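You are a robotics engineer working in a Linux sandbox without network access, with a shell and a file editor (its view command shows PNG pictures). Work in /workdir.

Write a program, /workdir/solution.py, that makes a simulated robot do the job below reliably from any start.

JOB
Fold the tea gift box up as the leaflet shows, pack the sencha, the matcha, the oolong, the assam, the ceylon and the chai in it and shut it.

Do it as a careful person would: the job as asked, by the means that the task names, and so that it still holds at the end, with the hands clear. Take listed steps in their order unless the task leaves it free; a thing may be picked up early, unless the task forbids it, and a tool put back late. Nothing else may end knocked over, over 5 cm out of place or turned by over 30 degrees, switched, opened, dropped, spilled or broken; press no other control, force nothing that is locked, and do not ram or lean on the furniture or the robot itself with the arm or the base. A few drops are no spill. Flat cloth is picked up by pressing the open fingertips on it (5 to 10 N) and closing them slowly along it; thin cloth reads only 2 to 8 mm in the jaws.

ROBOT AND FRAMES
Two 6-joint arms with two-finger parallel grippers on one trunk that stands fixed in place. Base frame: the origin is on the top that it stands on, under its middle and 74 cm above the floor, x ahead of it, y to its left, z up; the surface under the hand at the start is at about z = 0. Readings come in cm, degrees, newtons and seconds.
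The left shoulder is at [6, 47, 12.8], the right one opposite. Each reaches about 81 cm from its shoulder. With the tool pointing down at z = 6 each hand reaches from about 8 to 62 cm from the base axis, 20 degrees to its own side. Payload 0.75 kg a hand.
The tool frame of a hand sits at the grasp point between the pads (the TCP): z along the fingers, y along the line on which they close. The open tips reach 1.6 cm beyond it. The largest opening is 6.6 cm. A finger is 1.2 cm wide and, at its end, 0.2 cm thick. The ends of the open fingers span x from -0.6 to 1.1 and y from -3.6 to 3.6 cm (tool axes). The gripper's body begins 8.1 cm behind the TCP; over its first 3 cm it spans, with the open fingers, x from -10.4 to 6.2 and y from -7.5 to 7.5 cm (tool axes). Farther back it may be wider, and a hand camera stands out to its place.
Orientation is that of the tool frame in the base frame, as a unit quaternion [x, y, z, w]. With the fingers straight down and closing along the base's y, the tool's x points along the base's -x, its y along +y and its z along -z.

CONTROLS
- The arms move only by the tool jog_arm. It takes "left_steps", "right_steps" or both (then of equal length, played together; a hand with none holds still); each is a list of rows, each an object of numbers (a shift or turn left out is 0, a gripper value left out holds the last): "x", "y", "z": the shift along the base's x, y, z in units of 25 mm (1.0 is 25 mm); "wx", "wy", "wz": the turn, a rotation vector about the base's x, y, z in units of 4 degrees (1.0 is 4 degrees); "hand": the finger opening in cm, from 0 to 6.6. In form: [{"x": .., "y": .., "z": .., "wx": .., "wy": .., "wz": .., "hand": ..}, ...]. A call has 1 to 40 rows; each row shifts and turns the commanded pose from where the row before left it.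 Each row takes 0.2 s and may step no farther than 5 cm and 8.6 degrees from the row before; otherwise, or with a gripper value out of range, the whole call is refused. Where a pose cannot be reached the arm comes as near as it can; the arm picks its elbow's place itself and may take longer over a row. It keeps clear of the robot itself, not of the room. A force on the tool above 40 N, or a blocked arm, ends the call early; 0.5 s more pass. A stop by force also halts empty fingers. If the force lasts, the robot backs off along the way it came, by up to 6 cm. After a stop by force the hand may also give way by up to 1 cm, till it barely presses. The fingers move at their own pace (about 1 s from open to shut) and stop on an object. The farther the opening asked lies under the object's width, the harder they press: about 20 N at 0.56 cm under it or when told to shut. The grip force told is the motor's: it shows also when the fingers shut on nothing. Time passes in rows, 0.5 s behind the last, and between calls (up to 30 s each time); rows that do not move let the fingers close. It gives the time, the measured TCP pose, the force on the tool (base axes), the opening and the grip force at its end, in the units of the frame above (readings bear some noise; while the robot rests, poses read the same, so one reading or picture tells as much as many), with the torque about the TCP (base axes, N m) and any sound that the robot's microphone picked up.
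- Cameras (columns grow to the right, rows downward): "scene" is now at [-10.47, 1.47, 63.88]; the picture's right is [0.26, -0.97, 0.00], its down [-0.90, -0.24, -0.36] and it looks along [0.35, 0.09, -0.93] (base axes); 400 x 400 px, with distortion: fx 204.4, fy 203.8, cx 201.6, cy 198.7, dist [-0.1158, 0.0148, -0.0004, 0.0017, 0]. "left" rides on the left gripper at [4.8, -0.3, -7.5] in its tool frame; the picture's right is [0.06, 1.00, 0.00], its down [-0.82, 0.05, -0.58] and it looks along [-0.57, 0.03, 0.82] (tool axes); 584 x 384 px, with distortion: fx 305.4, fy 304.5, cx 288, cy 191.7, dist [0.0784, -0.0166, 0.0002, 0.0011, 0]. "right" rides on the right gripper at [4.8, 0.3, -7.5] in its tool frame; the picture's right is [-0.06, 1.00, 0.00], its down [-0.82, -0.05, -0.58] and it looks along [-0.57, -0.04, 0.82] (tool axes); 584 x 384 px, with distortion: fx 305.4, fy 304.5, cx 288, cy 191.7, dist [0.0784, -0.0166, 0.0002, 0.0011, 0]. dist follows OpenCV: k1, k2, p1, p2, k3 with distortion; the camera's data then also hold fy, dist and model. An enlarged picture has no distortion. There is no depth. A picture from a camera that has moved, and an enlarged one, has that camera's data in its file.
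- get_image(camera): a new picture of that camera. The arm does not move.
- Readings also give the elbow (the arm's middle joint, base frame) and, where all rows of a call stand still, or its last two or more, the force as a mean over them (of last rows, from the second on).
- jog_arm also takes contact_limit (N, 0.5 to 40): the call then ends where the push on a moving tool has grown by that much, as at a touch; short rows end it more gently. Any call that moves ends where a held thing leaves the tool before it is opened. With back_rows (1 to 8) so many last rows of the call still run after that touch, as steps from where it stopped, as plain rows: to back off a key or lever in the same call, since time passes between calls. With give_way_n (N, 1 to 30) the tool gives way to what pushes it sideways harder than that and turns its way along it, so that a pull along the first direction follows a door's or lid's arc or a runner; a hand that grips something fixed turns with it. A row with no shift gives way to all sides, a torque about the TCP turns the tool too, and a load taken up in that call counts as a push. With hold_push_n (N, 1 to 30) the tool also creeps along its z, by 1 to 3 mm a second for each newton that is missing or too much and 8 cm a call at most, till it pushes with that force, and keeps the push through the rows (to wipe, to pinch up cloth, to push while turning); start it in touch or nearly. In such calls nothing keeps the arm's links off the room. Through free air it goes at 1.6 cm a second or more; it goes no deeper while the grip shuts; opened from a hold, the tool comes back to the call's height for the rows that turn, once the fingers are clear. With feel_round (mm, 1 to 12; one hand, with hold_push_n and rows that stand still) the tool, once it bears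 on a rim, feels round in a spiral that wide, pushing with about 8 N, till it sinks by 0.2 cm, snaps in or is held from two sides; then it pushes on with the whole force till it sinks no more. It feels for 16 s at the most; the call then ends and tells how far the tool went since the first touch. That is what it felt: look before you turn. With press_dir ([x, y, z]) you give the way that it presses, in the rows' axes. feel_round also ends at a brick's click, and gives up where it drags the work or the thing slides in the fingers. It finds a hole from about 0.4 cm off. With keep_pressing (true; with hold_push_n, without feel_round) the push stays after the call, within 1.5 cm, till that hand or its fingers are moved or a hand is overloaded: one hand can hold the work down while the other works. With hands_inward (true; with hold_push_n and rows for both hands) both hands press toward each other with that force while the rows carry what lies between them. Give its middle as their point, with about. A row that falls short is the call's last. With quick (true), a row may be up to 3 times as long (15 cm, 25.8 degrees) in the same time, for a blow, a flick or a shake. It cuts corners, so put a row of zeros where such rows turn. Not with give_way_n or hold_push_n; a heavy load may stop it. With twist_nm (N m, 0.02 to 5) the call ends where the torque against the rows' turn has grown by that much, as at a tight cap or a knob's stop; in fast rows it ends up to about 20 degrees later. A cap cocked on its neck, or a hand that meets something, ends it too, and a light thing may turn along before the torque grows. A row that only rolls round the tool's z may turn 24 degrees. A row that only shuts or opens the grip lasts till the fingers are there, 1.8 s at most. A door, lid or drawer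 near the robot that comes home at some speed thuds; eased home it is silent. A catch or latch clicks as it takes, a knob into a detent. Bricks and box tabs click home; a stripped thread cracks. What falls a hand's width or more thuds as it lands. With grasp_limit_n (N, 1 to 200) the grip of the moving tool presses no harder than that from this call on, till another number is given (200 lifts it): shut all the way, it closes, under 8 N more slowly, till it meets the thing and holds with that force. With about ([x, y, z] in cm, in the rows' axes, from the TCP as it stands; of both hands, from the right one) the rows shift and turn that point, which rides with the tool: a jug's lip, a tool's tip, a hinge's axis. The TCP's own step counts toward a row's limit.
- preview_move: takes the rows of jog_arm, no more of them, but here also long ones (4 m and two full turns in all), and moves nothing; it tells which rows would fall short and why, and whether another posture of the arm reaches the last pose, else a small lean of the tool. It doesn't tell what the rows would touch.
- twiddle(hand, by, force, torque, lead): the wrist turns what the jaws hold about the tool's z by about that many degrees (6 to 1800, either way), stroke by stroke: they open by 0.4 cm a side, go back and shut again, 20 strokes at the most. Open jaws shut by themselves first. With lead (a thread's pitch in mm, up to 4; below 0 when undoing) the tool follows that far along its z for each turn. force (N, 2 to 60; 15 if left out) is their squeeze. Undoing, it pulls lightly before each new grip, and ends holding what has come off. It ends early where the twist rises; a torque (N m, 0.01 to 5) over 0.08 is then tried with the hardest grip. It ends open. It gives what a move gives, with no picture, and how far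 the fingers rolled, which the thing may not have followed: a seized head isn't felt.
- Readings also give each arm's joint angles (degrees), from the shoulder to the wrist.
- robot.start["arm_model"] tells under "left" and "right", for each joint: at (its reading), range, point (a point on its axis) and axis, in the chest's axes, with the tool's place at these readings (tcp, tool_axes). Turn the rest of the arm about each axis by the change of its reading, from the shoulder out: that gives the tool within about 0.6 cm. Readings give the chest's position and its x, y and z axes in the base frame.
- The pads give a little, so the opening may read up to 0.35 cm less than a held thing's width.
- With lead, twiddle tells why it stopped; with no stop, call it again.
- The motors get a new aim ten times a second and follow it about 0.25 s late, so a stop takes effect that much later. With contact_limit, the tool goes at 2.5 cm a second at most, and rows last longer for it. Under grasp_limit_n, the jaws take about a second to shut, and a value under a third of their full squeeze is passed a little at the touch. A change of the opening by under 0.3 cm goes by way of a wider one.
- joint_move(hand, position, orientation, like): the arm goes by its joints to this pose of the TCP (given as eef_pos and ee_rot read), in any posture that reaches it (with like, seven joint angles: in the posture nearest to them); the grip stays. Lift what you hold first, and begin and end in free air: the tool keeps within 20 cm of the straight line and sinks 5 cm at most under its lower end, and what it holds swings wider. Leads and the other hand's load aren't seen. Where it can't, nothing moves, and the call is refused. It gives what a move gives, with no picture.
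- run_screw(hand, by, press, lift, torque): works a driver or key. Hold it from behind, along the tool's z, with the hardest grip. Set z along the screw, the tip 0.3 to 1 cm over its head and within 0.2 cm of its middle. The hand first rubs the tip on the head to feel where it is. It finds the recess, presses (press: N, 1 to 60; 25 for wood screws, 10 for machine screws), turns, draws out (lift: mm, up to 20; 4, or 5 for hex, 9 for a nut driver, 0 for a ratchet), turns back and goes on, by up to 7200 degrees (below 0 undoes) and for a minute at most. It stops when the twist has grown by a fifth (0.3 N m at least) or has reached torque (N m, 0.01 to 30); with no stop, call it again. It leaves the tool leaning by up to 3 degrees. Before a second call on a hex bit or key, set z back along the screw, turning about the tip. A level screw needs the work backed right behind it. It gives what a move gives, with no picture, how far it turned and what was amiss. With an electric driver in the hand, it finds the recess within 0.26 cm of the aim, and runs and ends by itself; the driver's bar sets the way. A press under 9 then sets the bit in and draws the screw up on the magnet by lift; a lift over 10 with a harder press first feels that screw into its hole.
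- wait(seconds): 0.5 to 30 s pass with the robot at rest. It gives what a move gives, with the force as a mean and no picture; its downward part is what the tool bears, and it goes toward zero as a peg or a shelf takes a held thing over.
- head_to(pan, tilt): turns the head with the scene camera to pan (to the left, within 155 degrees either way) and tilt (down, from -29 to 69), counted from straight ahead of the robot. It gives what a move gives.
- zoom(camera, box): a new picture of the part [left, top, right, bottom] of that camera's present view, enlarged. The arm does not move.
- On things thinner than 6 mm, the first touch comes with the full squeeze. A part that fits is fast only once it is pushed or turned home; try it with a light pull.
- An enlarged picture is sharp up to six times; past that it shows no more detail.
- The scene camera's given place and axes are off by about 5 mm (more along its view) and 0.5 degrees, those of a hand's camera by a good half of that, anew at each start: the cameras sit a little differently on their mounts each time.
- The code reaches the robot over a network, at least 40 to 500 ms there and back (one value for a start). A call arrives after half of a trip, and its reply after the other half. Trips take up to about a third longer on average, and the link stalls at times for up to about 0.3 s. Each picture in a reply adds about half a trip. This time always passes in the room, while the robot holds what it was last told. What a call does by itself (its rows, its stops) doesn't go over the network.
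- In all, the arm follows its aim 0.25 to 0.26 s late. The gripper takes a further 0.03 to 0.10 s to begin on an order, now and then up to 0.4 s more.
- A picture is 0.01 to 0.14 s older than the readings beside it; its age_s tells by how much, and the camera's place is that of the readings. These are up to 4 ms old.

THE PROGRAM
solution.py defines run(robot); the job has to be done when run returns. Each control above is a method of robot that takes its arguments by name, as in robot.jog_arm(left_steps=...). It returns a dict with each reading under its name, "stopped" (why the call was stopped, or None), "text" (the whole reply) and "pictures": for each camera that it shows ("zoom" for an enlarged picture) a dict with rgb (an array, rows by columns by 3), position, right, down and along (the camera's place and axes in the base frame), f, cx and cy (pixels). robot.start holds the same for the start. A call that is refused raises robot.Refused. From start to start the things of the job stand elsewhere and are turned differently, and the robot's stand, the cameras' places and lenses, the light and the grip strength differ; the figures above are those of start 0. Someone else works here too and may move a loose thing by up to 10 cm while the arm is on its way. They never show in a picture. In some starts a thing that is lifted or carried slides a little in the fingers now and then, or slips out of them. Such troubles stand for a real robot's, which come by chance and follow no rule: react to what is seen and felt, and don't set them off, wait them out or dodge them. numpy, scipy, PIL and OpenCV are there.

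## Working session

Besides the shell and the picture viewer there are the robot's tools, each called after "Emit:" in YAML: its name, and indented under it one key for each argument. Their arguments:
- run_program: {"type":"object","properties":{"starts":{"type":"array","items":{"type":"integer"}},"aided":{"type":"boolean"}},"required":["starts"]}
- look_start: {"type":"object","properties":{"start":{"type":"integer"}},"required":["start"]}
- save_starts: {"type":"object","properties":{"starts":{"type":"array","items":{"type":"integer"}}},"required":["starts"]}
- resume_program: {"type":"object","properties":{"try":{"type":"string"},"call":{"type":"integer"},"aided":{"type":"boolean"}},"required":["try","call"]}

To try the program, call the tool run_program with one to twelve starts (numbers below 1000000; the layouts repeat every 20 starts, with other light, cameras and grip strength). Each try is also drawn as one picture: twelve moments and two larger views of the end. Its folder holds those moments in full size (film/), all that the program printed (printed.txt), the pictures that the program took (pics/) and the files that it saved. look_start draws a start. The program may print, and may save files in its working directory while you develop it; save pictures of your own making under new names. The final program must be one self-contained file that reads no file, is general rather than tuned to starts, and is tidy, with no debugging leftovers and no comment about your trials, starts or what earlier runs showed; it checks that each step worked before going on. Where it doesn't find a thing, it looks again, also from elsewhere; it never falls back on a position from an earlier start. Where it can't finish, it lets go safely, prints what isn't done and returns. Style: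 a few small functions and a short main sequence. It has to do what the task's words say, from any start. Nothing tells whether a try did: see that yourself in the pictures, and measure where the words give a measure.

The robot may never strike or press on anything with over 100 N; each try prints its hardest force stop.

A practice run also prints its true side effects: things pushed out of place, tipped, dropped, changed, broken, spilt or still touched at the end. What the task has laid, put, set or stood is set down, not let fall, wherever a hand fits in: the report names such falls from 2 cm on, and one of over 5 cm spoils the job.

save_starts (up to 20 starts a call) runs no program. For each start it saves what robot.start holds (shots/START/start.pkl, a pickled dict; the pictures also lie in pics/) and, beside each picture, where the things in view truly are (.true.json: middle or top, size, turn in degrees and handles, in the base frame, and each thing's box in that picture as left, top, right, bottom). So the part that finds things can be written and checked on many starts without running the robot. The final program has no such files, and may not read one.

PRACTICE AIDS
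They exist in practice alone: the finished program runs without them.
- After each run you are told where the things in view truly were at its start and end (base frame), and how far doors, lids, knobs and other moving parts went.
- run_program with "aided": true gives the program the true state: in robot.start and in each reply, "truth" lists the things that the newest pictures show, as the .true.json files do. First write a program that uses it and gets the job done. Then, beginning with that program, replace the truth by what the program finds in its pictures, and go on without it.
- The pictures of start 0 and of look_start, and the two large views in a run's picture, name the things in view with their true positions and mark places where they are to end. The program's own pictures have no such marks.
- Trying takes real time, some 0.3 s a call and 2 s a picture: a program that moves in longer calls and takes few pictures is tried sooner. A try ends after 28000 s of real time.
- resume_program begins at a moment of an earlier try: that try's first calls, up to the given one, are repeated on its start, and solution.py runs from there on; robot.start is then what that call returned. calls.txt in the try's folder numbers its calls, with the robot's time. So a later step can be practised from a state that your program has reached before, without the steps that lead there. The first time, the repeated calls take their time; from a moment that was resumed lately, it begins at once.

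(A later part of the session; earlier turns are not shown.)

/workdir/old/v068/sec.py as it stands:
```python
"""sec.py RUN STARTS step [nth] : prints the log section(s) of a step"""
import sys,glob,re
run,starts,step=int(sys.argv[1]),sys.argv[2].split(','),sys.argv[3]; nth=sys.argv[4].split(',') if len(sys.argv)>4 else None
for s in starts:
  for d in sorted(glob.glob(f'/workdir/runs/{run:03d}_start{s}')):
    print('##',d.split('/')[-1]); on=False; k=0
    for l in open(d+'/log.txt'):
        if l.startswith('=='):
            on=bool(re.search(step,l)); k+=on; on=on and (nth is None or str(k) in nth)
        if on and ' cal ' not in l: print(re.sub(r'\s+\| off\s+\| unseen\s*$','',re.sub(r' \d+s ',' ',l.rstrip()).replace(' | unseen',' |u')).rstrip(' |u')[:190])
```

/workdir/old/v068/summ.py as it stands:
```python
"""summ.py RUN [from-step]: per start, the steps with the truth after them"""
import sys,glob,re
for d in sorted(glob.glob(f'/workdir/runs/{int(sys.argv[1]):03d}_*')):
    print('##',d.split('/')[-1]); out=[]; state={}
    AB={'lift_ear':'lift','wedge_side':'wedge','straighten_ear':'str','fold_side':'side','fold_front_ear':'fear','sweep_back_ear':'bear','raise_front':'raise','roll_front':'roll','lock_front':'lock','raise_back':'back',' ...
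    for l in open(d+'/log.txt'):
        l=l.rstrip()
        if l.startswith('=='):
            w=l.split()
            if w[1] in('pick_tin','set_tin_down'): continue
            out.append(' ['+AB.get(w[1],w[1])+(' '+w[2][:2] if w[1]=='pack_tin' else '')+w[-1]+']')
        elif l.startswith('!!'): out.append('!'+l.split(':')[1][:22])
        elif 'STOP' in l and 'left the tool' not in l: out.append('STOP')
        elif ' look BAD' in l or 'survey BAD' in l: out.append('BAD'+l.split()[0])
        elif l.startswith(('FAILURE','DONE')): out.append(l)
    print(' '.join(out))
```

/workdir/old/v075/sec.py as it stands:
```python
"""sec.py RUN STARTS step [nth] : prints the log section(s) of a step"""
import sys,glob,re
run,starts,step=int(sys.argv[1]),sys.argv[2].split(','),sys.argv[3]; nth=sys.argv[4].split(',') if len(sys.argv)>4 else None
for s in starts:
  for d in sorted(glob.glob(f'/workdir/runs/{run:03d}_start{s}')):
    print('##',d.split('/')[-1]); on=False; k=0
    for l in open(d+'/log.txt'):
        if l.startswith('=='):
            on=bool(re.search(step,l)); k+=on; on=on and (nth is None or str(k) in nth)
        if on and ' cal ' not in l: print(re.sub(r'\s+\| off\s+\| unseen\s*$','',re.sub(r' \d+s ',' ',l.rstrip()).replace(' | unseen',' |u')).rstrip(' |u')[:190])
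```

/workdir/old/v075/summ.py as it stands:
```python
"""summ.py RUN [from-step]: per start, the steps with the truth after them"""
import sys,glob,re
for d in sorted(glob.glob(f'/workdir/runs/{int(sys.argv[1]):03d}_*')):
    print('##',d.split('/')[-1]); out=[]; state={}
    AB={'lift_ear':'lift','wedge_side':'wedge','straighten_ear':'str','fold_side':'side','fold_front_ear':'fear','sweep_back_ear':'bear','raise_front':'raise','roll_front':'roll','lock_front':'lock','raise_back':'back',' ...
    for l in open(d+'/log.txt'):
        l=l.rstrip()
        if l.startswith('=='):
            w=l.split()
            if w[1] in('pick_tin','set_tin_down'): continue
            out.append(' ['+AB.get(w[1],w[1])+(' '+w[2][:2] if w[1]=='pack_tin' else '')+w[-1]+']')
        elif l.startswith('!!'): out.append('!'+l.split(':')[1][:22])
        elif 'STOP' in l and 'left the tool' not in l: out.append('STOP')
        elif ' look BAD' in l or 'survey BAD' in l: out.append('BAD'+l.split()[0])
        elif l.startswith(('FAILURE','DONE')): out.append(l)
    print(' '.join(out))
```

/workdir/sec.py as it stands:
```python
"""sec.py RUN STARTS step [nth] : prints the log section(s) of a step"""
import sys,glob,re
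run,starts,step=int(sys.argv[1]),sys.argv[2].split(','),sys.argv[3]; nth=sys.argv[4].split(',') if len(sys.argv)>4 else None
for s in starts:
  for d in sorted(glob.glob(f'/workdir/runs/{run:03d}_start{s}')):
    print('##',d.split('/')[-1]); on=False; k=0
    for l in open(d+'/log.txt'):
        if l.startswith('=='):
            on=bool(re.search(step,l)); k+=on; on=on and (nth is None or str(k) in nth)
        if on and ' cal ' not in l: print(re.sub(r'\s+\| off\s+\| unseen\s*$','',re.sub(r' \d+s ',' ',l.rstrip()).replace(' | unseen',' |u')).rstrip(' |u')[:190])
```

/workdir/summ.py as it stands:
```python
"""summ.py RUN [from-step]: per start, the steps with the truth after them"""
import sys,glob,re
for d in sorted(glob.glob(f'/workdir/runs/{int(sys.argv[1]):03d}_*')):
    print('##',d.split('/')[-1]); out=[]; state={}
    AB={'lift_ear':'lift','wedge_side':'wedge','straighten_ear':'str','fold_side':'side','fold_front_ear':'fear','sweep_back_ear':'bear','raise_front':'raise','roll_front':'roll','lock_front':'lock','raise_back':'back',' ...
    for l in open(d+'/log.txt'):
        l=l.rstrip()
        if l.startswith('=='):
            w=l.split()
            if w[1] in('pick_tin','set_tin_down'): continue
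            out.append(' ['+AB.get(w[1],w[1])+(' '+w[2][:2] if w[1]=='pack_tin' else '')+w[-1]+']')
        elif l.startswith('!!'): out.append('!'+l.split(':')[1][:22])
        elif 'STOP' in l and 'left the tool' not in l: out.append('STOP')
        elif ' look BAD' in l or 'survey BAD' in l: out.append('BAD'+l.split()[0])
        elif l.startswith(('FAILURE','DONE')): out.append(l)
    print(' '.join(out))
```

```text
truly, at the end (base frame, cm): tea gift box middle [13.9, 10.4, 0.2], turned -93.0 degrees; tea gift box inside top [14.0, 10.4, 0.3], turned -93.0 degrees; tea gift box left side middle [14.3, 18.6, 2.4], turned to 89.2 degrees (shut 90.0, open 0.0); tea gift box left lid wing middle [14.6, 17.9, 2.9], turned to 96.3 degrees (shut 90.0, open 0.0); orange t-shirt middle [41.0, 52.3, 2.2], its own corners (two of the hem, then the upper outer ends) [[38.7, 57.3, 0.3], [41.6, 51.9, 0.2], [34.8, 49.1, 0.1], [52.5, 56.7, 0.2]], the middle of its top edge [44.5, 47.8, 0.2], 22% lying open; tea gift box back wall middle [20.6, 10.1, 2.4], turned to 87.9 degrees (shut 90.0, open 0.0); tea gift box lid middle [14.5, 10.4, 4.6], turned to 92.6 degrees (shut 90.0, open 0.0); tea gift box wall top middle [7.5, 10.7, 4.7], turned to 86.0 degrees (shut 90.0, open 0.0); tea gift box lid flap middle [8.3, 10.7, 2.7], turned to 87.1 degrees (shut 90.0, open 0.0); tea gift box inner wall middle [7.9, 10.7, 2.5], turned to 93.1 degrees (shut 90.0, open 0.0); tea gift box right side middle [13.5, 2.2, 2.4], turned to 89.2 degrees (shut 90.0, open 0.0); tea gift box right lid wing middle [13.9, 2.9, 2.9], turned to 96.6 degrees (shut 90.0, open 0.0); tea gift box front wall middle [7.2, 10.7, 2.4], turned to 89.3 degrees (shut 90.0, open 0.0); tea gift box right back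 ear middle [19.9, 4.5, 2.4], turned to 89.4 degrees (shut 90.0, open 0.0); box leaflet middle [51.9, 7.2, 13.3], turned -90.0 degrees; teal shorts middle [16.4, 70.5, 1.8], its own corners (two of the hem, then the upper outer ends) [[10.8, 71.4, 0.1], [20.5, 72.1, 0.1], [27.8, 71.3, 0.2], [20.8, 67.9, 0.1]], the middle of its top edge [28.2, 65.2, 0.6], 41% lying open
truly, parts that move: tea gift box right back ear turns from 90 (shut) to 0 (open) degrees: 0 at the start, -17.4 to 94.1 on the way, 89.4 at the end; tea gift box right lid wing turns from 90 (shut) to 0 (open) degrees: 0 at the start, 0 to 172 on the way, 96.6 at the end; tea gift box back wall turns from 90 (shut) to 0 (open) degrees: 0 at the start, -2.5 to 90.6 on the way, 87.9 at the end; tea gift box lid turns from 90 (shut) to 0 (open) degrees: 0 at the start, -0.6 to 92.6 on the way, 92.6 at the end; tea gift box right side turns from 90 (shut) to 0 (open) degrees: -0 at the start, -0 to 142.5 on the way, 89.2 at the end; tea gift box left lid wing turns from 90 (shut) to 0 (open) degrees: 0 at the start, 0 to 172 on the way, 96.3 at the end; tea gift box left back ear turns from 90 (shut) to 0 (open) degrees: 0 at the start, -25.8 to 93.2 on the way, 89.4 at the end; tea gift box lid flap turns from 90 (shut) to 0 (open) degrees: -0.1 at the start, -0.1 to 120.5 on the way, 87.1 at the end

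start 118: the program ran to its end; ended at 656 s after 284 calls; force stops 0; side effects: none; picture: runs/077_start118/film.png
truly, at the start (base frame, cm): tea gift box middle [16.5, 8.5, 0.2], turned -96.0 degrees; sencha middle [3.8, 27.6, 1.0], turned -71.0 degrees; tea gift box inside top [16.6, 8.5, 0.3], turned -96.0 degrees; matcha middle [3.8, -13.7, 1.0], turned -103.0 degrees; oolong middle [15.2, 26.7, 1.0], turned -93.0 degrees; assam middle [14.8, -14.3, 1.0], turned -84.0 degrees; ceylon middle [21.3, 30.8, 1.0], turned -97.0 degrees; chai middle [22.7, -16.1, 1.0], turned -93.0 degrees; orange t-shirt middle [41.0, 52.3, 2.2], its own corners (two of the hem, then the upper outer ends) [[38.7, 57.3, 0.3], [41.6, 51.9, 0.2], [34.8, 49.1, 0.1], [52.5, 56.7, 0.2]], the middle of its top edge [44.5, 47.8, 0.2], 22% lying open; teal shorts middle [16.4, 70.5, 1.8], its own corners (two of the hem, then the upper outer ends) [[10.8, 71.4, 0.1], [20.5, 72.1, 0.1], [27.8, 71.3, 0.2], [20.8, 67.9, 0.1]], the middle of its top edge [28.2, 65.2, 0.6], 41% lying open; tea gift box left back ear middle [26.4, 17.9, 0.2], turned to 0.0 degrees (shut 90.0, open 0.0); tea gift box left lid wing middle [35.0, 16.0, 0.2], turned to 0.0 degrees (shut 90.0, open 0.0); tea gift box left side middle [17.6, 18.9, 0.2], turned to -0.0 degrees (shut 90.0, open 0.0)
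truly, at the end (base frame, cm): tea gift box middle [13.2, 9.7, 0.2], turned -95.0 degrees; tea gift box inside top [13.3, 9.7, 0.3], turned -95.0 degrees; tea gift box left side middle [13.9, 17.8, 2.4], turned to 89.7 degrees (shut 90.0, open 0.0); tea gift box left lid wing middle [14.3, 17.2, 2.7], turned to 94.1 degrees (shut 90.0, open 0.0); tea gift box left back ear middle [19.9, 14.8, 2.4], turned to 89.9 degrees (shut 90.0, open 0.0); orange t-shirt middle [41.0, 52.3, 2.2], its own corners (two of the hem, then the upper outer ends) [[38.7, 57.3, 0.3], [41.6, 51.9, 0.2], [34.8, 49.1, 0.1], [52.5, 56.7, 0.2]], the middle of its top edge [44.5, 47.8, 0.2], 22% lying open; tea gift box back wall middle [19.9, 9.1, 2.4], turned to 87.4 degrees (shut 90.0, open 0.0); tea gift box lid middle [13.9, 9.6, 4.4], turned to 95.1 degrees (shut 90.0, open 0.0); tea gift box wall top middle [6.8, 10.2, 4.7], turned to 86.9 degrees (shut 90.0, open 0.0); tea gift box right back ear middle [19.0, 3.6, 2.4], turned to 89.8 degrees (shut 90.0, open 0.0); tea gift box right side middle [12.5, 1.5, 2.4], turned to 89.7 degrees (shut 90.0, open 0.0); tea gift box right lid wing middle [13.0, 2.1, 2.7], turned to 95.6 degrees (shut 90.0, open 0.0); tea gift box lid flap middle [7.7, 10.1, 2.3], turned to 84.5 degrees (shut 90.0, open 0.0); tea gift box inner wall middle [7.2, 10.2, 2.5], turned to 92.2 degrees (shut 90.0, open 0.0); tea gift box front wall middle [6.5, 10.2, 2.4], turned to 89.4 degrees (shut 90.0, open 0.0); teal shorts middle [16.4, 70.5, 1.8], its own corners (two of the hem, then the upper outer ends) [[10.8, 71.4, 0.1], [20.5, 72.1, 0.1], [27.8, 71.3, 0.2], [20.8, 67.9, 0.1]], the middle of its top edge [28.2, 65.2, 0.6], 41% lying open
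truly, parts that move: tea gift box left back ear turns from 90 (shut) to 0 (open) degrees: 0 at the start, -27.4 to 94.4 on the way, 89.9 at the end; tea gift box left lid wing turns from 90 (shut) to 0 (open) degrees: 0 at the start, 0 to 168.3 on the way, 94.1 at the end; tea gift box left side turns from 90 (shut) to 0 (open) degrees: -0 at the start, -0 to 146.1 on the way, 89.7 at the end; tea gift box right side turns from 90 (shut) to 0 (open) degrees: -0 at the start, -0 to 141.5 on the way, 89.7 at the end; tea gift box right front ear turns from 90 (shut) to 0 (open) degrees: -0 at the start, -14.7 to 103.6 on the way, 89.6 at the end; tea gift box left front ear turns from 90 (shut) to 0 (open) degrees: -0 at the start, -27.4 to 114.6 on the way, 89.6 at the end; tea gift box right back ear turns from 90 (shut) to 0 (open) degrees: 0 at the start, -14.7 to 94.5 on the way, 89.8 at the end; tea gift box front wall turns from 90 (shut) to 0 (open) degrees: -0 at the start, -0 to 90.5 on the way, 89.4 at the end

start 119: the program ran to its end; ended at 659 s after 287 calls; force stops 0; side effects: none; picture: runs/077_start119/film.png
truly, at the start (base frame, cm): tea gift box middle [17.0, 12.0, 0.2], turned -90.0 degrees; sencha middle [4.1, 28.8, 1.0], turned -78.0 degrees; tea gift box inside top [17.2, 12.0, 0.3], turned -90.0 degrees; matcha middle [4.3, -9.8, 1.0], turned -133.0 degrees; oolong middle [11.0, 30.8, 1.0], turned -69.0 degrees; assam middle [13.5, -10.3, 1.0], turned -88.0 degrees; ceylon middle [24.2, 29.9, 1.0], turned -94.0 degrees; chai middle [23.3, -10.5, 1.0], turned -100.0 degrees; orange t-shirt middle [41.0, 52.3, 2.2], its own corners (two of the hem, then the upper outer ends) [[38.7, 57.3, 0.3], [41.6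, 51.9, 0.2], [34.8, 49.1, 0.1], [52.5, 56.7, 0.2]], the middle of its top edge [44.5, 47.8, 0.2], 22% lying open; tea gift box left back ear middle [25.9, 22.3, 0.2], turned to 0.0 degrees (shut 90.0, open 0.0); tea gift box left lid wing middle [34.6, 21.2, 0.2], turned to 0.0 degrees (shut 90.0, open 0.0); tea gift box left side middle [17.0, 22.4, 0.2], turned to -0.0 degrees (shut 90.0, open 0.0); tea gift box lid middle [34.3, 11.9, 0.2], turned to 0.0 degrees (shut 90.0, open 0.0); tea gift box back wall middle [25.9, 11.9, 0.2], turned to 0.0 degrees (shut 90.0, open 0.0); tea gift box left front ear middle [7.9, 22.4, 0.2], turned to -0.0 degrees (shut 90.0, open 0.0); tea gift box lid flap middle [42.3, 11.8, 0.2], turned to -0.1 degrees (shut 90.0, open 0.0)
truly, at the end (base frame, cm): tea gift box middle [13.8, 9.5, 0.2], turned -95.0 degrees; tea gift box inside top [13.9, 9.5, 0.3], turned -95.0 degrees; tea gift box left lid wing middle [14.9, 17.1, 2.7], turned to 88.3 degrees (shut 90.0, open 0.0); tea gift box left side middle [14.5, 17.6, 2.4], turned to 89.6 degrees (shut 90.0, open 0.0); orange t-shirt middle [41.0, 52.3, 2.2], its own corners (two of the hem, then the upper outer ends) [[38.7, 57.3, 0.3], [41.6, 51.9, 0.2], [34.8, 49.1, 0.1], [52.5, 56.7, 0.2]], the middle of its top edge [44.5, 47.8, 0.2], 22% lying open; tea gift box back wall middle [20.5, 8.9, 2.4], turned to 87.3 degrees (shut 90.0, open 0.0); tea gift box lid middle [14.5, 9.4, 4.4], turned to 95.0 degrees (shut 90.0, open 0.0); tea gift box right back ear middle [19.6, 3.3, 2.4], turned to 89.4 degrees (shut 90.0, open 0.0); tea gift box wall top middle [7.4, 10.0, 4.7], turned to 87.0 degrees (shut 90.0, open 0.0); tea gift box right lid wing middle [13.6, 1.7, 2.7],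 turned to 88.3 degrees (shut 90.0, open 0.0); tea gift box right side middle [13.1, 1.3, 2.4], turned to 89.6 degrees (shut 90.0, open 0.0); tea gift box lid flap middle [8.3, 10.0, 2.3], turned to 84.6 degrees (shut 90.0, open 0.0); tea gift box inner wall middle [7.8, 10.0, 2.5], turned to 92.0 degrees (shut 90.0, open 0.0); tea gift box front wall middle [7.1, 10.1, 2.4], turned to 89.3 degrees (shut 90.0, open 0.0); box leaflet middle [52.1, 12.2, 13.3], turned -92.0 degrees; teal shorts middle [16.4, 70.5, 1.8], its own corners (two of the hem, then the upper outer ends) [[10.8, 71.4, 0.1], [20.5, 72.1, 0.1], [27.8, 71.3, 0.2], [20.8, 67.9, 0.1]], the middle of its top edge [28.2, 65.2, 0.6], 41% lying open
truly, parts that move: tea gift box left back ear turns from 90 (shut) to 0 (open) degrees: 0 at the start, -30 to 93.8 on the way, 89.4 at the end; tea gift box left lid wing turns from 90 (shut) to 0 (open) degrees: 0 at the start, 0 to 158.5 on the way, 88.3 at the end; tea gift box left side turns from 90 (shut) to 0 (open) degrees: -0 at the start, -0 to 147.3 on the way, 89.6 at the end; tea gift box lid turns from 90 (shut) to 0 (open) degrees: 0 at the start, -0.3 to 95 on the way, 95 at the end; tea gift box back wall turns from 90 (shut) to 0 (open) degrees: 0 at the start, -2.2 to 90.6 on the way, 87.3 at the end; tea gift box left front ear turns from 90 (shut) to 0 (open) degrees: -0 at the start, -30.1 to 114.2 on the way, 89.6 at the end; tea gift box lid flap turns from 90 (shut) to 0 (open) degrees: -0.1 at the start, -0.1 to 115.3 on the way, 84.6 at the end; tea gift box right side turns from 90 (shut) to 0 (open) degrees: -0 at the start, -0 to 141.8 on the way, 89.6 at the end

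start 120: the program ran to its end; ended at 669 s after 331 calls; force stops 0; side effects: none; picture: runs/077_start120/film.png
truly, at the start (base frame, cm): tea gift box middle [16.6, 12.4, 0.2], turned -92.0 degrees; sencha middle [3.8, 29.4, 1.0], turned -82.0 degrees; tea gift box inside top [16.7, 12.4, 0.3], turned -92.0 degrees; matcha middle [5.5, -12.2, 1.0], turned -81.0 degrees; oolong middle [11.9, 30.7, 1.0], turned -87.0 degrees; assam middle [12.4, -15.6, 1.0], turned -68.0 degrees; ceylon middle [22.6, 30.3, 1.0], turned -87.0 degrees; chai middle [21.3, -9.7, 1.0], turned -67.0 degrees; orange t-shirt middle [41.0, 52.3, 2.2], its own corners (two of the hem, then the upper outer ends) [[38.7, 57.3, 0.3], [41.6, 51.9, 0.2], [34.8, 49.1, 0.1], [52.5, 56.7, 0.2]], the middle of its top edge [44.5, 47.8, 0.2], 22% lying open; tea gift box left lid wing middle [34.4, 21.2, 0.2], turned to 0.0 degrees (shut 90.0, open 0.0); tea gift box left back ear middle [25.7, 22.5, 0.2], turned to 0.0 degrees (shut 90.0, open 0.0); tea gift box left side middle [16.9, 22.8, 0.2], turned to -0.0 degrees (shut 90.0, open 0.0); teal shorts middle [16.4, 70.5, 1.8], its own corners (two of the hem, then the upper outer ends) [[10.8, 71.4, 0.1], [20.5, 72.1, 0.1], [27.8, 71.3, 0.2], [20.8, 67.9, 0.1]], the middle of its top edge [28.2, 65.2, 0.6], 41% lying open; box leaflet middle [52.7, 11.2, 13.4], turned -92.0 degrees; tea gift box lid middle [33.9, 11.8, 0.2], turned to 0.0 degrees (shut 90.0, open 0.0); tea gift box lid flap middle [41.8, 11.6, 0.2], turned to -0.1 degrees (shut 90.0, open 0.0)
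truly, at the end (base frame, cm): tea gift box middle [13.0, 10.0, 0.2], turned -98.0 degrees; tea gift box inside top [13.2, 10.0, 0.3], turned -98.0 degrees; tea gift box left side middle [14.1, 18.1, 2.4], turned to 89.7 degrees (shut 90.0, open 0.0); tea gift box left lid wing middle [14.5, 17.5, 2.7], turned to 93.3 degrees (shut 90.0, open 0.0); orange t-shirt middle [41.0, 52.3, 2.2], its own corners (two of the hem, then the upper outer ends) [[38.7, 57.3, 0.3], [41.6, 51.9, 0.2], [34.8, 49.1, 0.1], [52.5, 56.7, 0.2]], the middle of its top edge [44.5, 47.8, 0.2], 22% lying open; tea gift box back wall middle [19.7, 9.1, 2.4], turned to 87.5 degrees (shut 90.0, open 0.0); tea gift box lid middle [13.7, 10.0, 4.4], turned to 94.8 degrees (shut 90.0, open 0.0); tea gift box wall top middle [6.7, 10.9, 4.7], turned to 85.3 degrees (shut 90.0, open 0.0); tea gift box lid flap middle [7.6, 10.8, 2.3], turned to 84.8 degrees (shut 90.0, open 0.0); tea gift box inner wall middle [7.1, 10.8, 2.5], turned to 93.7 degrees (shut 90.0, open 0.0); tea gift box right back ear middle [18.5, 3.6, 2.4], turned to 90.8 degrees (shut 90.0, open 0.0); tea gift box front wall middle [6.4, 10.9, 2.4], turned to 89.4 degrees (shut 90.0, open 0.0); tea gift box right side middle [11.9, 2.0, 2.4], turned to 89.7 degrees (shut 90.0, open 0.0); tea gift box right lid wing middle [12.5, 2.5, 2.7], turned to 94.9 degrees (shut 90.0, open 0.0); box leaflet middle [51.7, 11.6, 13.3], turned -93.0 degrees; teal shorts middle [16.4, 70.5, 1.8], its own corners (two of the hem, then the upper outer ends) [[10.8, 71.4, 0.1], [20.5, 72.1, 0.1], [27.8, 71.3, 0.2], [20.8, 67.9, 0.1]], the middle of its top edge [28.2, 65.2, 0.6], 41% lying open
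truly, parts that move: tea gift box left lid wing turns from 90 (shut) to 0 (open) degrees: 0 at the start, 0 to 167.6 on the way, 93.3 at the end; tea gift box left back ear turns from 90 (shut) to 0 (open) degrees: 0 at the start, -35.4 to 93.8 on the way, 90.8 at the end; tea gift box left side turns from 90 (shut) to 0 (open) degrees: -0 at the start, -0 to 148.1 on the way, 89.7 at the end; tea gift box lid turns from 90 (shut) to 0 (open) degrees: 0 at the start, -0.5 to 94.8 on the way, 94.8 at the end; tea gift box lid flap turns from 90 (shut) to 0 (open) degrees: -0.1 at the start, -0.1 to 115.1 on the way, 84.8 at the end; tea gift box right side turns from 90 (shut) to 0 (open) degrees: -0 at the start, -0 to 140.9 on the way, 89.7 at the end; tea gift box right front ear turns from 90 (shut) to 0 (open) degrees: -0 at the start, -13.5 to 104 on the way, 89.6 at the end; tea gift box left front ear turns from 90 (shut) to 0 (open) degrees: -0 at the start, -33.5 to 114.6 on the way, 89.6 at the end

start 121: the program ran to its end; ended at 591 s after 281 calls; force stops 0; side effects: none; picture: runs/077_start121/film.png
truly, at the start (base frame, cm): tea gift box middle [16.7, 9.0, 0.2], turned -87.0 degrees; sencha middle [6.4, 29.3, 1.0], turned -135.0 degrees; tea gift box inside top [16.9, 9.0, 0.3], turned -87.0 degrees; matcha middle [4.8, -11.7, 1.0], turned -106.0 degrees; oolong middle [15.0, 28.7, 1.0], turned -110.0 degrees; assam middle [11.3, -13.6, 1.0], turned -99.0 degrees; ceylon middle [24.8, 28.7, 1.0], turned -88.0 degrees; chai middle [21.3, -14.9, 1.0], turned -101.0 degrees; orange t-shirt middle [41.0, 52.3, 2.2], its own corners (two of the hem, then the upper outer ends) [[38.7, 57.3, 0.3], [41.6, 51.9, 0.2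], [34.8, 49.1, 0.1], [52.5, 56.7, 0.2]], the middle of its top edge [44.5, 47.8, 0.2], 22% lying open; tea gift box left lid wing middle [33.8, 19.3, 0.2], turned to 0.0 degrees (shut 90.0, open 0.0); tea gift box left back ear middle [25.0, 19.9, 0.2], turned to 0.0 degrees (shut 90.0, open 0.0); box leaflet middle [52.8, 10.9, 13.4], turned -87.0 degrees; tea gift box lid flap middle [41.9, 10.4, 0.2], turned to -0.1 degrees (shut 90.0, open 0.0); tea gift box left side middle [16.1, 19.4, 0.2], turned to -0.0 degrees (shut 90.0, open 0.0); tea gift box lid middle [34.0, 9.9, 0.2], turned to 0.0 degrees (shut 90.0, open 0.0); tea gift box back wall middle [25.6, 9.5, 0.2], turned to 0.0 degrees (shut 90.0, open 0.0)
truly, at the end (base frame, cm): tea gift box middle [12.7, 9.4, 0.2], turned -95.0 degrees; tea gift box inside top [12.8, 9.4, 0.3], turned -95.0 degrees; tea gift box left side middle [13.3, 17.6, 2.4], turned to 89.7 degrees (shut 90.0, open 0.0); tea gift box left lid wing middle [13.8, 16.9, 2.8], turned to 95.4 degrees (shut 90.0, open 0.0); orange t-shirt middle [41.0, 52.3, 2.2], its own corners (two of the hem, then the upper outer ends) [[38.7, 57.3, 0.3], [41.6, 51.9, 0.2], [34.8, 49.1, 0.1], [52.5, 56.7, 0.2]], the middle of its top edge [44.5, 47.8, 0.2], 22% lying open; tea gift box back wall middle [19.4, 8.9, 2.4], turned to 87.5 degrees (shut 90.0, open 0.0); tea gift box lid middle [13.4, 9.4, 4.4], turned to 94.6 degrees (shut 90.0, open 0.0); tea gift box wall top middle [6.3, 10.0, 4.7], turned to 86.4 degrees (shut 90.0, open 0.0); tea gift box right back ear middle [18.5, 3.3, 2.4], turned to 90.4 degrees (shut 90.0, open 0.0); tea gift box right side middle [12.0, 1.3, 2.4], turned to 89.7 degrees (shut 90.0, open 0.0); tea gift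 box lid flap middle [7.2, 9.9, 2.4], turned to 85.0 degrees (shut 90.0, open 0.0); tea gift box right lid wing middle [12.5, 1.9, 2.8], turned to 96.5 degrees (shut 90.0, open 0.0); tea gift box inner wall middle [6.7, 9.9, 2.5], turned to 92.7 degrees (shut 90.0, open 0.0); tea gift box front wall middle [6.0, 10.0, 2.4], turned to 89.4 degrees (shut 90.0, open 0.0); box leaflet middle [52.3, 11.0, 13.3], turned -87.0 degrees; teal shorts middle [16.4, 70.5, 1.8], its own corners (two of the hem, then the upper outer ends) [[10.8, 71.4, 0.1], [20.5, 72.1, 0.1], [27.8, 71.3, 0.2], [20.8, 67.9, 0.1]], the middle of its top edge [28.2, 65.2, 0.6], 41% lying open
truly, parts that move: tea gift box left lid wing turns from 90 (shut) to 0 (open) degrees: 0 at the start, 0 to 171 on the way, 95.4 at the end; tea gift box left back ear turns from 90 (shut) to 0 (open) degrees: 0 at the start, -30.5 to 94.9 on the way, 90.5 at the end; tea gift box lid flap turns from 90 (shut) to 0 (open) degrees: -0.1 at the start, -0.1 to 121.7 on the way, 85 at the end; tea gift box left side turns from 90 (shut) to 0 (open) degrees: -0 at the start, -0 to 147.4 on the way, 89.7 at the end; tea gift box lid turns from 90 (shut) to 0 (open) degrees: 0 at the start, -0.4 to 94.6 on the way, 94.6 at the end; tea gift box back wall turns from 90 (shut) to 0 (open) degrees: 0 at the start, -2.5 to 90.6 on the way, 87.5 at the end; tea gift box right side turns from 90 (shut) to 0 (open) degrees: -0 at the start, -0 to 140.3 on the way, 89.7 at the end; tea gift box right front ear turns from 90 (shut) to 0 (open) degrees: -0 at the start, -12.1 to 104.6 on the way, 89.6 at the end

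start 131: the program ran to its end; ended at 623 s after 294 calls; force stops 0; side effects: none; picture: runs/077_start131/film.png
truly, at the start (base frame, cm): tea gift box middle [17.5, 3.8, 0.2], turned -98.0 degrees; sencha middle [7.2, 28.4, 1.0], turned -105.0 degrees; tea gift box inside top [17.6, 3.8, 0.3], turned -98.0 degrees; matcha middle [3.5, -15.3, 1.0], turned -119.0 degrees; oolong middle [13.8, 29.3, 1.0], turned -90.0 degrees; assam middle [13.1, -15.5, 1.0], turned -81.0 degrees; ceylon middle [19.6, 28.6, 1.0], turned -100.0 degrees; chai middle [21.5, -15.5, 1.0], turned -62.0 degrees; tea gift box back wall middle [26.3, 2.6, 0.2], turned to 0.0 degrees (shut 90.0, open 0.0); tea gift box lid middle [34.6, 1.4, 0.2], turned to 0.0 degrees (shut 90.0, open 0.0); tea gift box right back ear middle [24.7, -7.7, 0.2], turned to 0.0 degrees (shut 90.0, open 0.0); tea gift box right lid wing middle [33.5, -8.0, 0.2], turned to 0.0 degrees (shut 90.0, open 0.0); tea gift box right side middle [16.0, -6.5, 0.2], turned to -0.0 degrees (shut 90.0, open 0.0); tea gift box lid flap middle [42.5, 0.2, 0.2], turned to -0.1 degrees (shut 90.0, open 0.0); tea gift box left lid wing middle [36.2, 10.6, 0.2], turned to 0.0 degrees (shut 90.0, open 0.0); tea gift box left back ear middle [27.7, 12.9, 0.2], turned to 0.0 degrees (shut 90.0, open 0.0)
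truly, at the end (base frame, cm): tea gift box middle [13.8, 10.5, 0.2], turned -99.0 degrees; tea gift box inside top [14.0, 10.5, 0.3], turned -99.0 degrees; tea gift box left side middle [15.0, 18.6, 2.4], turned to 89.4 degrees (shut 90.0, open 0.0); tea gift box left lid wing middle [15.4, 17.9, 2.9], turned to 94.5 degrees (shut 90.0, open 0.0); orange t-shirt middle [41.0, 52.4, 2.2], its own corners (two of the hem, then the upper outer ends) [[38.6, 57.4, 0.3], [41.6, 51.9, 0.2], [34.8, 49.1, 0.1], [52.5, 56.7, 0.2]], the middle of its top edge [44.5, 47.8, 0.2], 22% lying open; tea gift box lid middle [14.5, 10.4, 4.5], turned to 93.8 degrees (shut 90.0, open 0.0); tea gift box back wall middle [20.5, 9.5, 2.4], turned to 87.3 degrees (shut 90.0, open 0.0); tea gift box wall top middle [7.5, 11.5, 4.7], turned to 86.7 degrees (shut 90.0, open 0.0); tea gift box right back ear middle [19.3, 4.0, 2.4], turned to 89.4 degrees (shut 90.0, open 0.0); tea gift box lid flap middle [8.4, 11.3, 2.6], turned to 85.7 degrees (shut 90.0, open 0.0); tea gift box inner wall middle [7.9, 11.4, 2.5], turned to 92.3 degrees (shut 90.0, open 0.0); tea gift box right side middle [12.6, 2.4, 2.4], turned to 89.4 degrees (shut 90.0, open 0.0); tea gift box right lid wing middle [13.2, 2.9, 2.9], turned to 93.2 degrees (shut 90.0, open 0.0); tea gift box front wall middle [7.2, 11.5, 2.4], turned to 89.3 degrees (shut 90.0, open 0.0); teal shorts middle [16.3, 70.5, 1.8], its own corners (two of the hem, then the upper outer ends) [[10.8, 71.4, 0.1], [20.4, 72.1, 0.1], [27.8, 71.3, 0.2], [20.8, 67.9, 0.1]], the middle of its top edge [28.2, 65.2, 0.6], 41% lying open; box leaflet middle [54.0, 4.7, 13.3], turned -106.0 degrees
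truly, parts that move: tea gift box back wall turns from 90 (shut) to 0 (open) degrees: 0 at the start, -3.6 to 90.6 on the way, 87.3 at the end; tea gift box lid turns from 90 (shut) to 0 (open) degrees: 0 at the start, -0.9 to 93.8 on the way, 93.8 at the end; tea gift box right back ear turns from 90 (shut) to 0 (open) degrees: 0 at the start, -26.4 to 94.1 on the way, 89.4 at the end; tea gift box right lid wing turns from 90 (shut) to 0 (open) degrees: 0 at the start, 0 to 167.3 on the way, 93.2 at the end; tea gift box right side turns from 90 (shut) to 0 (open) degrees: -0 at the start, -0 to 145.8 on the way, 89.4 at the end; tea gift box lid flap turns from 90 (shut) to 0 (open) degrees: -0.1 at the start, -0.3 to 119.1 on the way, 85.7 at the end; tea gift box left lid wing turns from 90 (shut) to 0 (open) degrees: 0 at the start, 0 to 169.9 on the way, 94.5 at the end; tea gift box left back ear turns from 90 (shut) to 0 (open) degrees: 0 at the start, -31.5 to 92.4 on the way, 89.4 at the end

start 135: the program ran to its end; ended at 647 s after 282 calls; force stops 0; side effects: none; picture: runs/077_start135/film.png
truly, at the start (base frame, cm): tea gift box middle [16.7, 6.9, 0.2], turned -81.0 degrees; sencha middle [6.7, 29.8, 1.0], turned -87.0 degrees; tea gift box inside top [16.9, 7.0, 0.3], turned -81.0 degrees; matcha middle [3.1, -14.5, 1.0], turned -75.0 degrees; oolong middle [12.9, 30.8, 1.0], turned -99.0 degrees; assam middle [14.2, -16.1, 1.0], turned -87.0 degrees; ceylon middle [23.2, 27.3, 1.0], turned -66.0 degrees; chai middle [23.3, -11.9, 1.0], turned -90.0 degrees; tea gift box right back ear middle [27.2, -1.9, 0.2], turned to 0.0 degrees (shut 90.0, open 0.0); tea gift box back wall middle [25.6, 8.4, 0.2],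 turned to 0.0 degrees (shut 90.0, open 0.0); tea gift box right lid wing middle [35.6, 0.5, 0.2], turned to 0.0 degrees (shut 90.0, open 0.0); tea gift box lid middle [33.9, 9.7, 0.2], turned to 0.0 degrees (shut 90.0, open 0.0); tea gift box right side middle [18.4, -3.3, 0.2], turned to -0.0 degrees (shut 90.0, open 0.0); orange t-shirt middle [41.0, 52.3, 2.2], its own corners (two of the hem, then the upper outer ends) [[38.7, 57.3, 0.3], [41.6, 51.9, 0.2], [34.8, 49.1, 0.1], [52.5, 56.7, 0.2]], the middle of its top edge [44.5, 47.8, 0.2], 22% lying open; tea gift box lid flap middle [41.7, 11.0, 0.2], turned to -0.1 degrees (shut 90.0, open 0.0); tea gift box left back ear middle [23.8, 18.6, 0.2], turned to 0.0 degrees (shut 90.0, open 0.0)
truly, at the end (base frame, cm): tea gift box middle [13.4, 9.4, 0.2], turned -95.0 degrees; tea gift box inside top [13.6, 9.3, 0.3], turned -95.0 degrees; tea gift box left side middle [14.1, 17.5, 2.4], turned to 89.6 degrees (shut 90.0, open 0.0); tea gift box left lid wing middle [14.6, 16.8, 2.8], turned to 95.7 degrees (shut 90.0, open 0.0); tea gift box left back ear middle [20.2, 14.4, 2.4], turned to 90.3 degrees (shut 90.0, open 0.0); orange t-shirt middle [41.0, 52.3, 2.2], its own corners (two of the hem, then the upper outer ends) [[38.7, 57.3, 0.3], [41.6, 51.9, 0.2], [34.8, 49.1, 0.1], [52.5, 56.7, 0.2]], the middle of its top edge [44.5, 47.8, 0.2], 22% lying open; tea gift box back wall middle [20.2, 8.8, 2.4], turned to 87.4 degrees (shut 90.0, open 0.0); tea gift box lid middle [14.1, 9.3, 4.4], turned to 94.5 degrees (shut 90.0, open 0.0); tea gift box right back ear middle [19.2, 3.2, 2.4], turned to 90.5 degrees (shut 90.0, open 0.0); tea gift box right side middle [12.7, 1.2, 2.4], turned to 89.7 degrees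 (shut 90.0, open 0.0); tea gift box right lid wing middle [13.2, 1.7, 2.8], turned to 93.6 degrees (shut 90.0, open 0.0); tea gift box wall top middle [7.1, 9.9, 4.7], turned to 87.0 degrees (shut 90.0, open 0.0); tea gift box lid flap middle [7.9, 9.8, 2.4], turned to 85.1 degrees (shut 90.0, open 0.0); tea gift box inner wall middle [7.5, 9.9, 2.5], turned to 92.1 degrees (shut 90.0, open 0.0); box leaflet middle [51.5, 13.9, 13.3], turned -85.0 degrees; tea gift box front wall middle [6.8, 9.9, 2.4], turned to 89.4 degrees (shut 90.0, open 0.0)
truly, parts that move: tea gift box right back ear turns from 90 (shut) to 0 (open) degrees: 0 at the start, -28 to 94.9 on the way, 90.5 at the end; tea gift box back wall turns from 90 (shut) to 0 (open) degrees: 0 at the start, -3.2 to 90.6 on the way, 87.4 at the end; tea gift box right lid wing turns from 90 (shut) to 0 (open) degrees: 0 at the start, 0 to 168.2 on the way, 93.6 at the end; tea gift box lid turns from 90 (shut) to 0 (open) degrees: 0 at the start, -0.5 to 94.5 on the way, 94.5 at the end; tea gift box right side turns from 90 (shut) to 0 (open) degrees: -0 at the start, -0 to 146.9 on the way, 89.7 at the end; tea gift box lid flap turns from 90 (shut) to 0 (open) degrees: -0.1 at the start, -0.1 to 118.6 on the way, 85.1 at the end; tea gift box left back ear turns from 90 (shut) to 0 (open) degrees: 0 at the start, -30 to 93.7 on the way, 90.3 at the end; tea gift box left side turns from 90 (shut) to 0 (open) degrees: -0 at the start, -0 to 147.3 on the way, 89.6 at the end
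```

```bash
cd /workdir; python3 summ.py 077 | sed 's/.*\[flap/[flap/' | cut -c1-330; python3 sec.py 077 112 'fold_flap|fold_wing|back_off'; grep -E 'survey|!!' runs/077_start115/log.txt | head -5
```

```text
## 077_start112
[flap#156]  [wing#165]  [wing#173]  [wing#182] FAILURE the right wing panel won't fold
## 077_start113
[flap#140]  [wing#149]  [wing#159]  [tin se#172]  [tin ma#185]  [tin oo#200]  [tin as#215]  [tin ce#230]  [tin ch#243]  [shut#258]  [peek#286] DONE
## 077_start114
[flap#130]  [wing#139]  [wing#147]  [tin se#158]  [tin ma#173]  [tin oo#192]  [tin as#207]  [tin ce#222]  [tin ch#237]  [shut#252]  [peek#279] DONE
## 077_start115
[flap#134]  [wing#143]  [wing#151]  [tin se#163] ! the tin is out of rea  [back_off#240] ! the tin is out of rea  [back_off#325] ! the tin is out of rea  [back_off#410] ! the tin is out of rea  [back_off#495] ! the tin is out of rea  [back_off#580] ! the tin is out of rea  [back_off#665] ! the sencha can't be p FAILURE the sench
## 077_start116
[flap#139]  [wing#150]  [wing#159]  [tin se#172]  [tin ma#185]  [tin oo#200]  [tin as#215]  [tin ce#230]  [tin ch#245]  [shut#260]  [peek#287] DONE
## 077_start117
[flap#139]  [wing#150]  [wing#157]  [tin se#169]  [tin ma#182]  [tin oo#197]  [tin as#212]  [tin ce#227]  [tin ch#242]  [shut#257]  [peek#284] DONE
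## 077_start118
[flap#133]  [wing#143]  [wing#152]  [tin se#163]  [tin ma#178]  [tin oo#193]  [tin as#208]  [tin ce#223]  [tin ch#238]  [shut#253]  [peek#281] DONE
## 077_start119
[flap#136]  [wing#146]  [wing#155]  [tin se#168]  [tin ma#181]  [tin oo#198]  [tin as#213]  [tin ce#228]  [tin ch#243]  [shut#258]  [peek#284] DONE
## 077_start120
[flap#142]  [wing#151]  [wing#160]  [tin se#171]  [tin ma#225]  [tin oo#240]  [tin as#255]  [tin ce#270]  [tin ch#285]  [shut#300]  [peek#328] DONE
## 077_start121
[flap#131]  [wing#141]  [wing#148]  [tin se#160]  [tin ma#175]  [tin oo#190]  [tin as#205]  [tin ce#220]  [tin ch#235]  [shut#250]  [peek#278] DONE
## 077_start131
[flap#142]  [wing#151]  [wing#160]  [tin se#171]  [tin ma#188]  [tin oo#203]  [tin as#218]  [tin ce#233]  [tin ch#248]  [shut#263]  [peek#291] DONE
## 077_start135
[flap#132]  [wing#142]  [wing#151]  [tin se#162]  [tin ma#177]  [tin oo#192]  [tin as#207]  [tin ce#222]  [tin ch#237]  [shut#252]  [peek#279] DONE
## 077_start112
== back_off left #41
#42  l 2.1,7.7,10.4 e 0.2,0.0,0.1 F -0,-0,-4 w5.2 | y=7.7 LS=64
#43  r 4.5,-6.2,6.7 e 0.3,0.2,-0.5 F 3,7,-1 w3.2 | x=15.1 y=6.8 yaw=5
#44  l 11.0,25.8,12.8 e 0.1,-0.0,0.8 F 0,-1,-5 w5.2 | r 8.1,-31.9,12.3 e 0.2,0.2,0.3 F 4,4,-1 w3.2
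#47 look  | off LS=-2
== fold_flap left #156
#157  r 1.2,-2.7,0.5 e 0.2,-0.1,0.2 F 0,1,21
#158  l 21.6,4.2,11.2 e 0.2,0.2,0.0 F 5,-1,1 w4.8
#159  l 21.4,4.1,11.2 e 0.1,0.1,-0.0 F 2,-1,1 w0.2 | flap=28 back=34
#160  l 23.1,4.2,1.9 e 0.1,0.2,-0.2 F 4,-3,2 w0.2 | flap=99 back=1
#161  r 13.2,-6.4,0.5 e 0.6,-0.2,0.2 F 1,-1,18 | y=10.6 back=8
#162  l 20.6,4.6,2.7 e 0.7,0.6,0.3 F -3,4,1 w3.2 | yaw=-4 flap=121
#163  l 22.1,4.7,6.9 e 0.2,0.7,-0.0 F -7,5,-0 w3.2 | flap=67
#164  l 7.5,24.1,12.1 e -0.1,0.1,0.1 F 5,-2,-1 w3.2 | r 13.1,-34.0,12.0 e 0.2,-0.3,-0.0 F 3,4,-2 | back=11
#165 look  | off  |u flap=70
== fold_wing right #165
#166  r 16.3,-11.7,1.8 e 0.0,0.1,0.2 F 1,1,4 w3.2
#167  r 16.1,-11.8,1.6 e -0.1,0.1,-0.1 F -0,0,5 w3.2
#168  r 16.4,-9.6,1.6 e 0.2,-0.1,-0.1 F -3,-5,3 w3.2
#169  l 13.0,3.5,0.3 e 0.0,0.2,-0.0 F -1,1,18 | RW=11
#170  r 18.2,-5.3,0.7 e 2.2,-1.5,-0.6 F 3,-5,14 w3.3 | x=15.6 y=9.6 yaw=0 RW=75
#171  r 17.7,-6.7,4.7 e 0.4,-0.9,-1.2 F 5,8,-2 w3.2 | yaw=1 RW=41
#172  l 7.8,24.6,12.2 e -0.2,0.2,0.2 F 5,-3,0 | r 12.8,-33.8,12.2 e 0.2,-0.4,0.2 F 3,5,-1 w3.2 | x=15.4 back=13
#173 look  | off
== fold_wing right #173
#174  r 15.8,-11.6,1.7 e -0.4,0.2,0.1 F -1,0,6 w3.2
#175  r 15.7,-11.7,1.4 e -0.5,0.1,-0.2 F -5,-2,4 w3.2
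#176  r 15.7,-11.7,1.5 e -0.5,0.1,-0.2 F -8,-5,6 w3.2
#177  r 17.4,-9.9,1.6 e 1.2,-0.4,-0.0 F -5,-6,2 w3.2 | x=15.2 yaw=3
#178  l 13.4,3.5,0.3 e 0.4,0.2,-0.0 F -1,2,17 | x=15.0 y=10.2 yaw=1 RW=52
#179  r 18.3,-5.2,0.8 e 2.3,-1.4,-0.6 F 1,-4,10 w3.2 | yaw=2 RW=76
#180  r 18.5,-6.7,4.9 e 1.2,-0.8,-0.9 F 0,2,-2 w3.2 | RW=42
#181  l 9.3,25.0,11.8 e -0.3,0.4,-0.2 F 6,-3,0 | r 9.7,-33.9,11.8 e 0.6,-0.5,-0.2 F 4,4,-1 w3.2 | x=14.8
#182 look  | off  |u RW=41
== fold_wing right #182
#183  r 17.1,-12.4,1.5 e 0.9,-0.5,-0.1 F 1,1,2 w3.2
#184  r 17.1,-12.4,1.4 e 0.9,-0.5,-0.2 F 4,0,8 w3.1
#185  r 17.1,-12.4,1.4 e 0.9,-0.5,-0.2 F 1,-4,6 w3.1
#186  r 16.5,-9.5,1.8 e 0.3,-0.1,0.2 F -6,-6,1 w3.2 | x=14.5 y=10.4 yaw=5 back=14
#187  l 13.1,3.4,0.2 e 0.1,0.1,-0.1 F -1,-0,18 | y=10.8 yaw=3 RW=54 LW=2
#188  r 17.5,-4.9,0.7 e 1.4,-1.1,-0.6 F -3,-12,5 w3.2 | RW=77
#189  r 17.7,-6.3,5.4 e 0.4,-0.4,-0.4 F 6,9,-2 w3.2 | yaw=4 RW=43
#190  l 10.4,24.0,12.0 e -0.3,0.2,0.0 F 3,-2,-1 | r 9.0,-34.5,12.2 e 0.3,-0.3,0.2 F 4,4,-1 w3.2 | x=14.1
#191 look  | off x=0.1 |u RW=41
FAILURE the right wing panel won't fold
#163 survey  se(-8.7,28.0) ma(-7.2,-25.5) oo(-1.5,20.5) as(4.0,-26.1) ce(9.1,17.9) ch(12.7,-21.1)
!! pick_tin left: the tin is out of reach
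#248 survey  se(-8.7,28.0) ma(-7.2,-25.5) oo(-1.5,20.5) as(4.0,-26.1) ce(9.1,17.9) ch(12.7,-21.1)
!! pick_tin left: the tin is out of reach
#333 survey  se(-8.7,28.0) ma(-7.2,-25.5) oo(-1.5,20.5) as(4.0,-26.1) ce(9.1,17.9) ch(12.7,-21.1)
```

```bash
cd /workdir; cat vw.py; python3 - <<'E'
import glob,cv2,numpy as np
src='''import glob,cv2,numpy as np,sys
def sheet(ps,out='/tmp/m0.png',k=4,S=380):
    T=[]
    for p in ps:
        im=cv2.imread(p); h,w=im.shape[:2]; f=S/max(h,w); im=cv2.resize(im,None,fx=f,fy=f,interpolation=cv2.INTER_AREA if f<1 else cv2.INTER_CUBIC); im=np.pad(im,((0,S-im.shape[0]),(0,S-im.shape[1]),(0,0)))
        im=(255*np.clip(im/np.percentile(im,99),0,1)**.7).astype(np.uint8); cv2.putText(im,p.split('start')[1].replace('/pics/',' '),(4,18),0,.55,(0,255,255),2); T.append(im)
    while len(T)%k: T.append(T[0]*0)
    cv2.imwrite(out,np.vstack([np.hstack(T[i:i+k]) for i in range(0,len(T),k)]))
def pics(run,start):
    return sorted(glob.glob(f'/workdir/runs/{run:03d}_start{start}/pics/*.png'),key=lambda p:int(p.split('/')[-1].split('_')[0]))
'''
open('/workdir/ps.py','w').write(src); exec(src)
sheet(pics(77,112)[-6:]+pics(77,115)[-2:])
E
```

```text
"""helpers for saved views"""
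import sys,pickle,glob,numpy as np,cv2,re
sys.path.insert(0,'/workdir')
def views(pat):
    out=[]
    for d in sorted(glob.glob(f'/workdir/runs/{pat}')):
        try: V=pickle.load(open(d+'/views.pkl','rb'))
        except FileNotFoundError: continue
        steps=[(int(l.split('#')[-1]),' '.join(l.split()[1:-1])) for l in open(d+'/log.txt') if l.startswith('==')]
        for v in V:
            v['run']=d.split('/')[-1]; v['step']=([s for n,s in steps if n<v['n']] or ['ready'])[-1]; out.append(v)
    return out
def mkview(S,v):
    P=v['place']; return S.View(dict(rgb=v['rgb'],position=P[:3,3],right=P[:3,0],down=P[:3,1],along=P[:3,2],f=v['lens'][0,0],fy=v['lens'][1,1],cx=v['lens'][0,2],cy=v['lens'][1,2],dist=v['dist']))
def sheet(ims,cols,H,name='/tmp/m0.png',labels=None):
    ims=[cv2.resize(i,(H,H) if abs(i.shape[0]-i.shape[1])<60 else (int(H*i.shape[1]/i.shape[0]),H),interpolation=cv2.INTER_AREA).copy() for i in ims]
    for i,l in zip(ims,labels or []): cv2.putText(i,l,(3,12),0,.42,(255,255,0),1)
    rows=[np.hstack(ims[i:i+cols]) for i in range(0,len(ims),cols)]; W=max(r.shape[1] for r in rows)
    cv2.imwrite(name,np.vstack([np.pad(r,((0,0),(0,W-r.shape[1]),(0,0))) for r in rows])[:,:,::-1])
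def bright(rgb): return (255*np.clip(rgb/np.percentile(rgb,99),0,1)**.8).astype(np.uint8)
```

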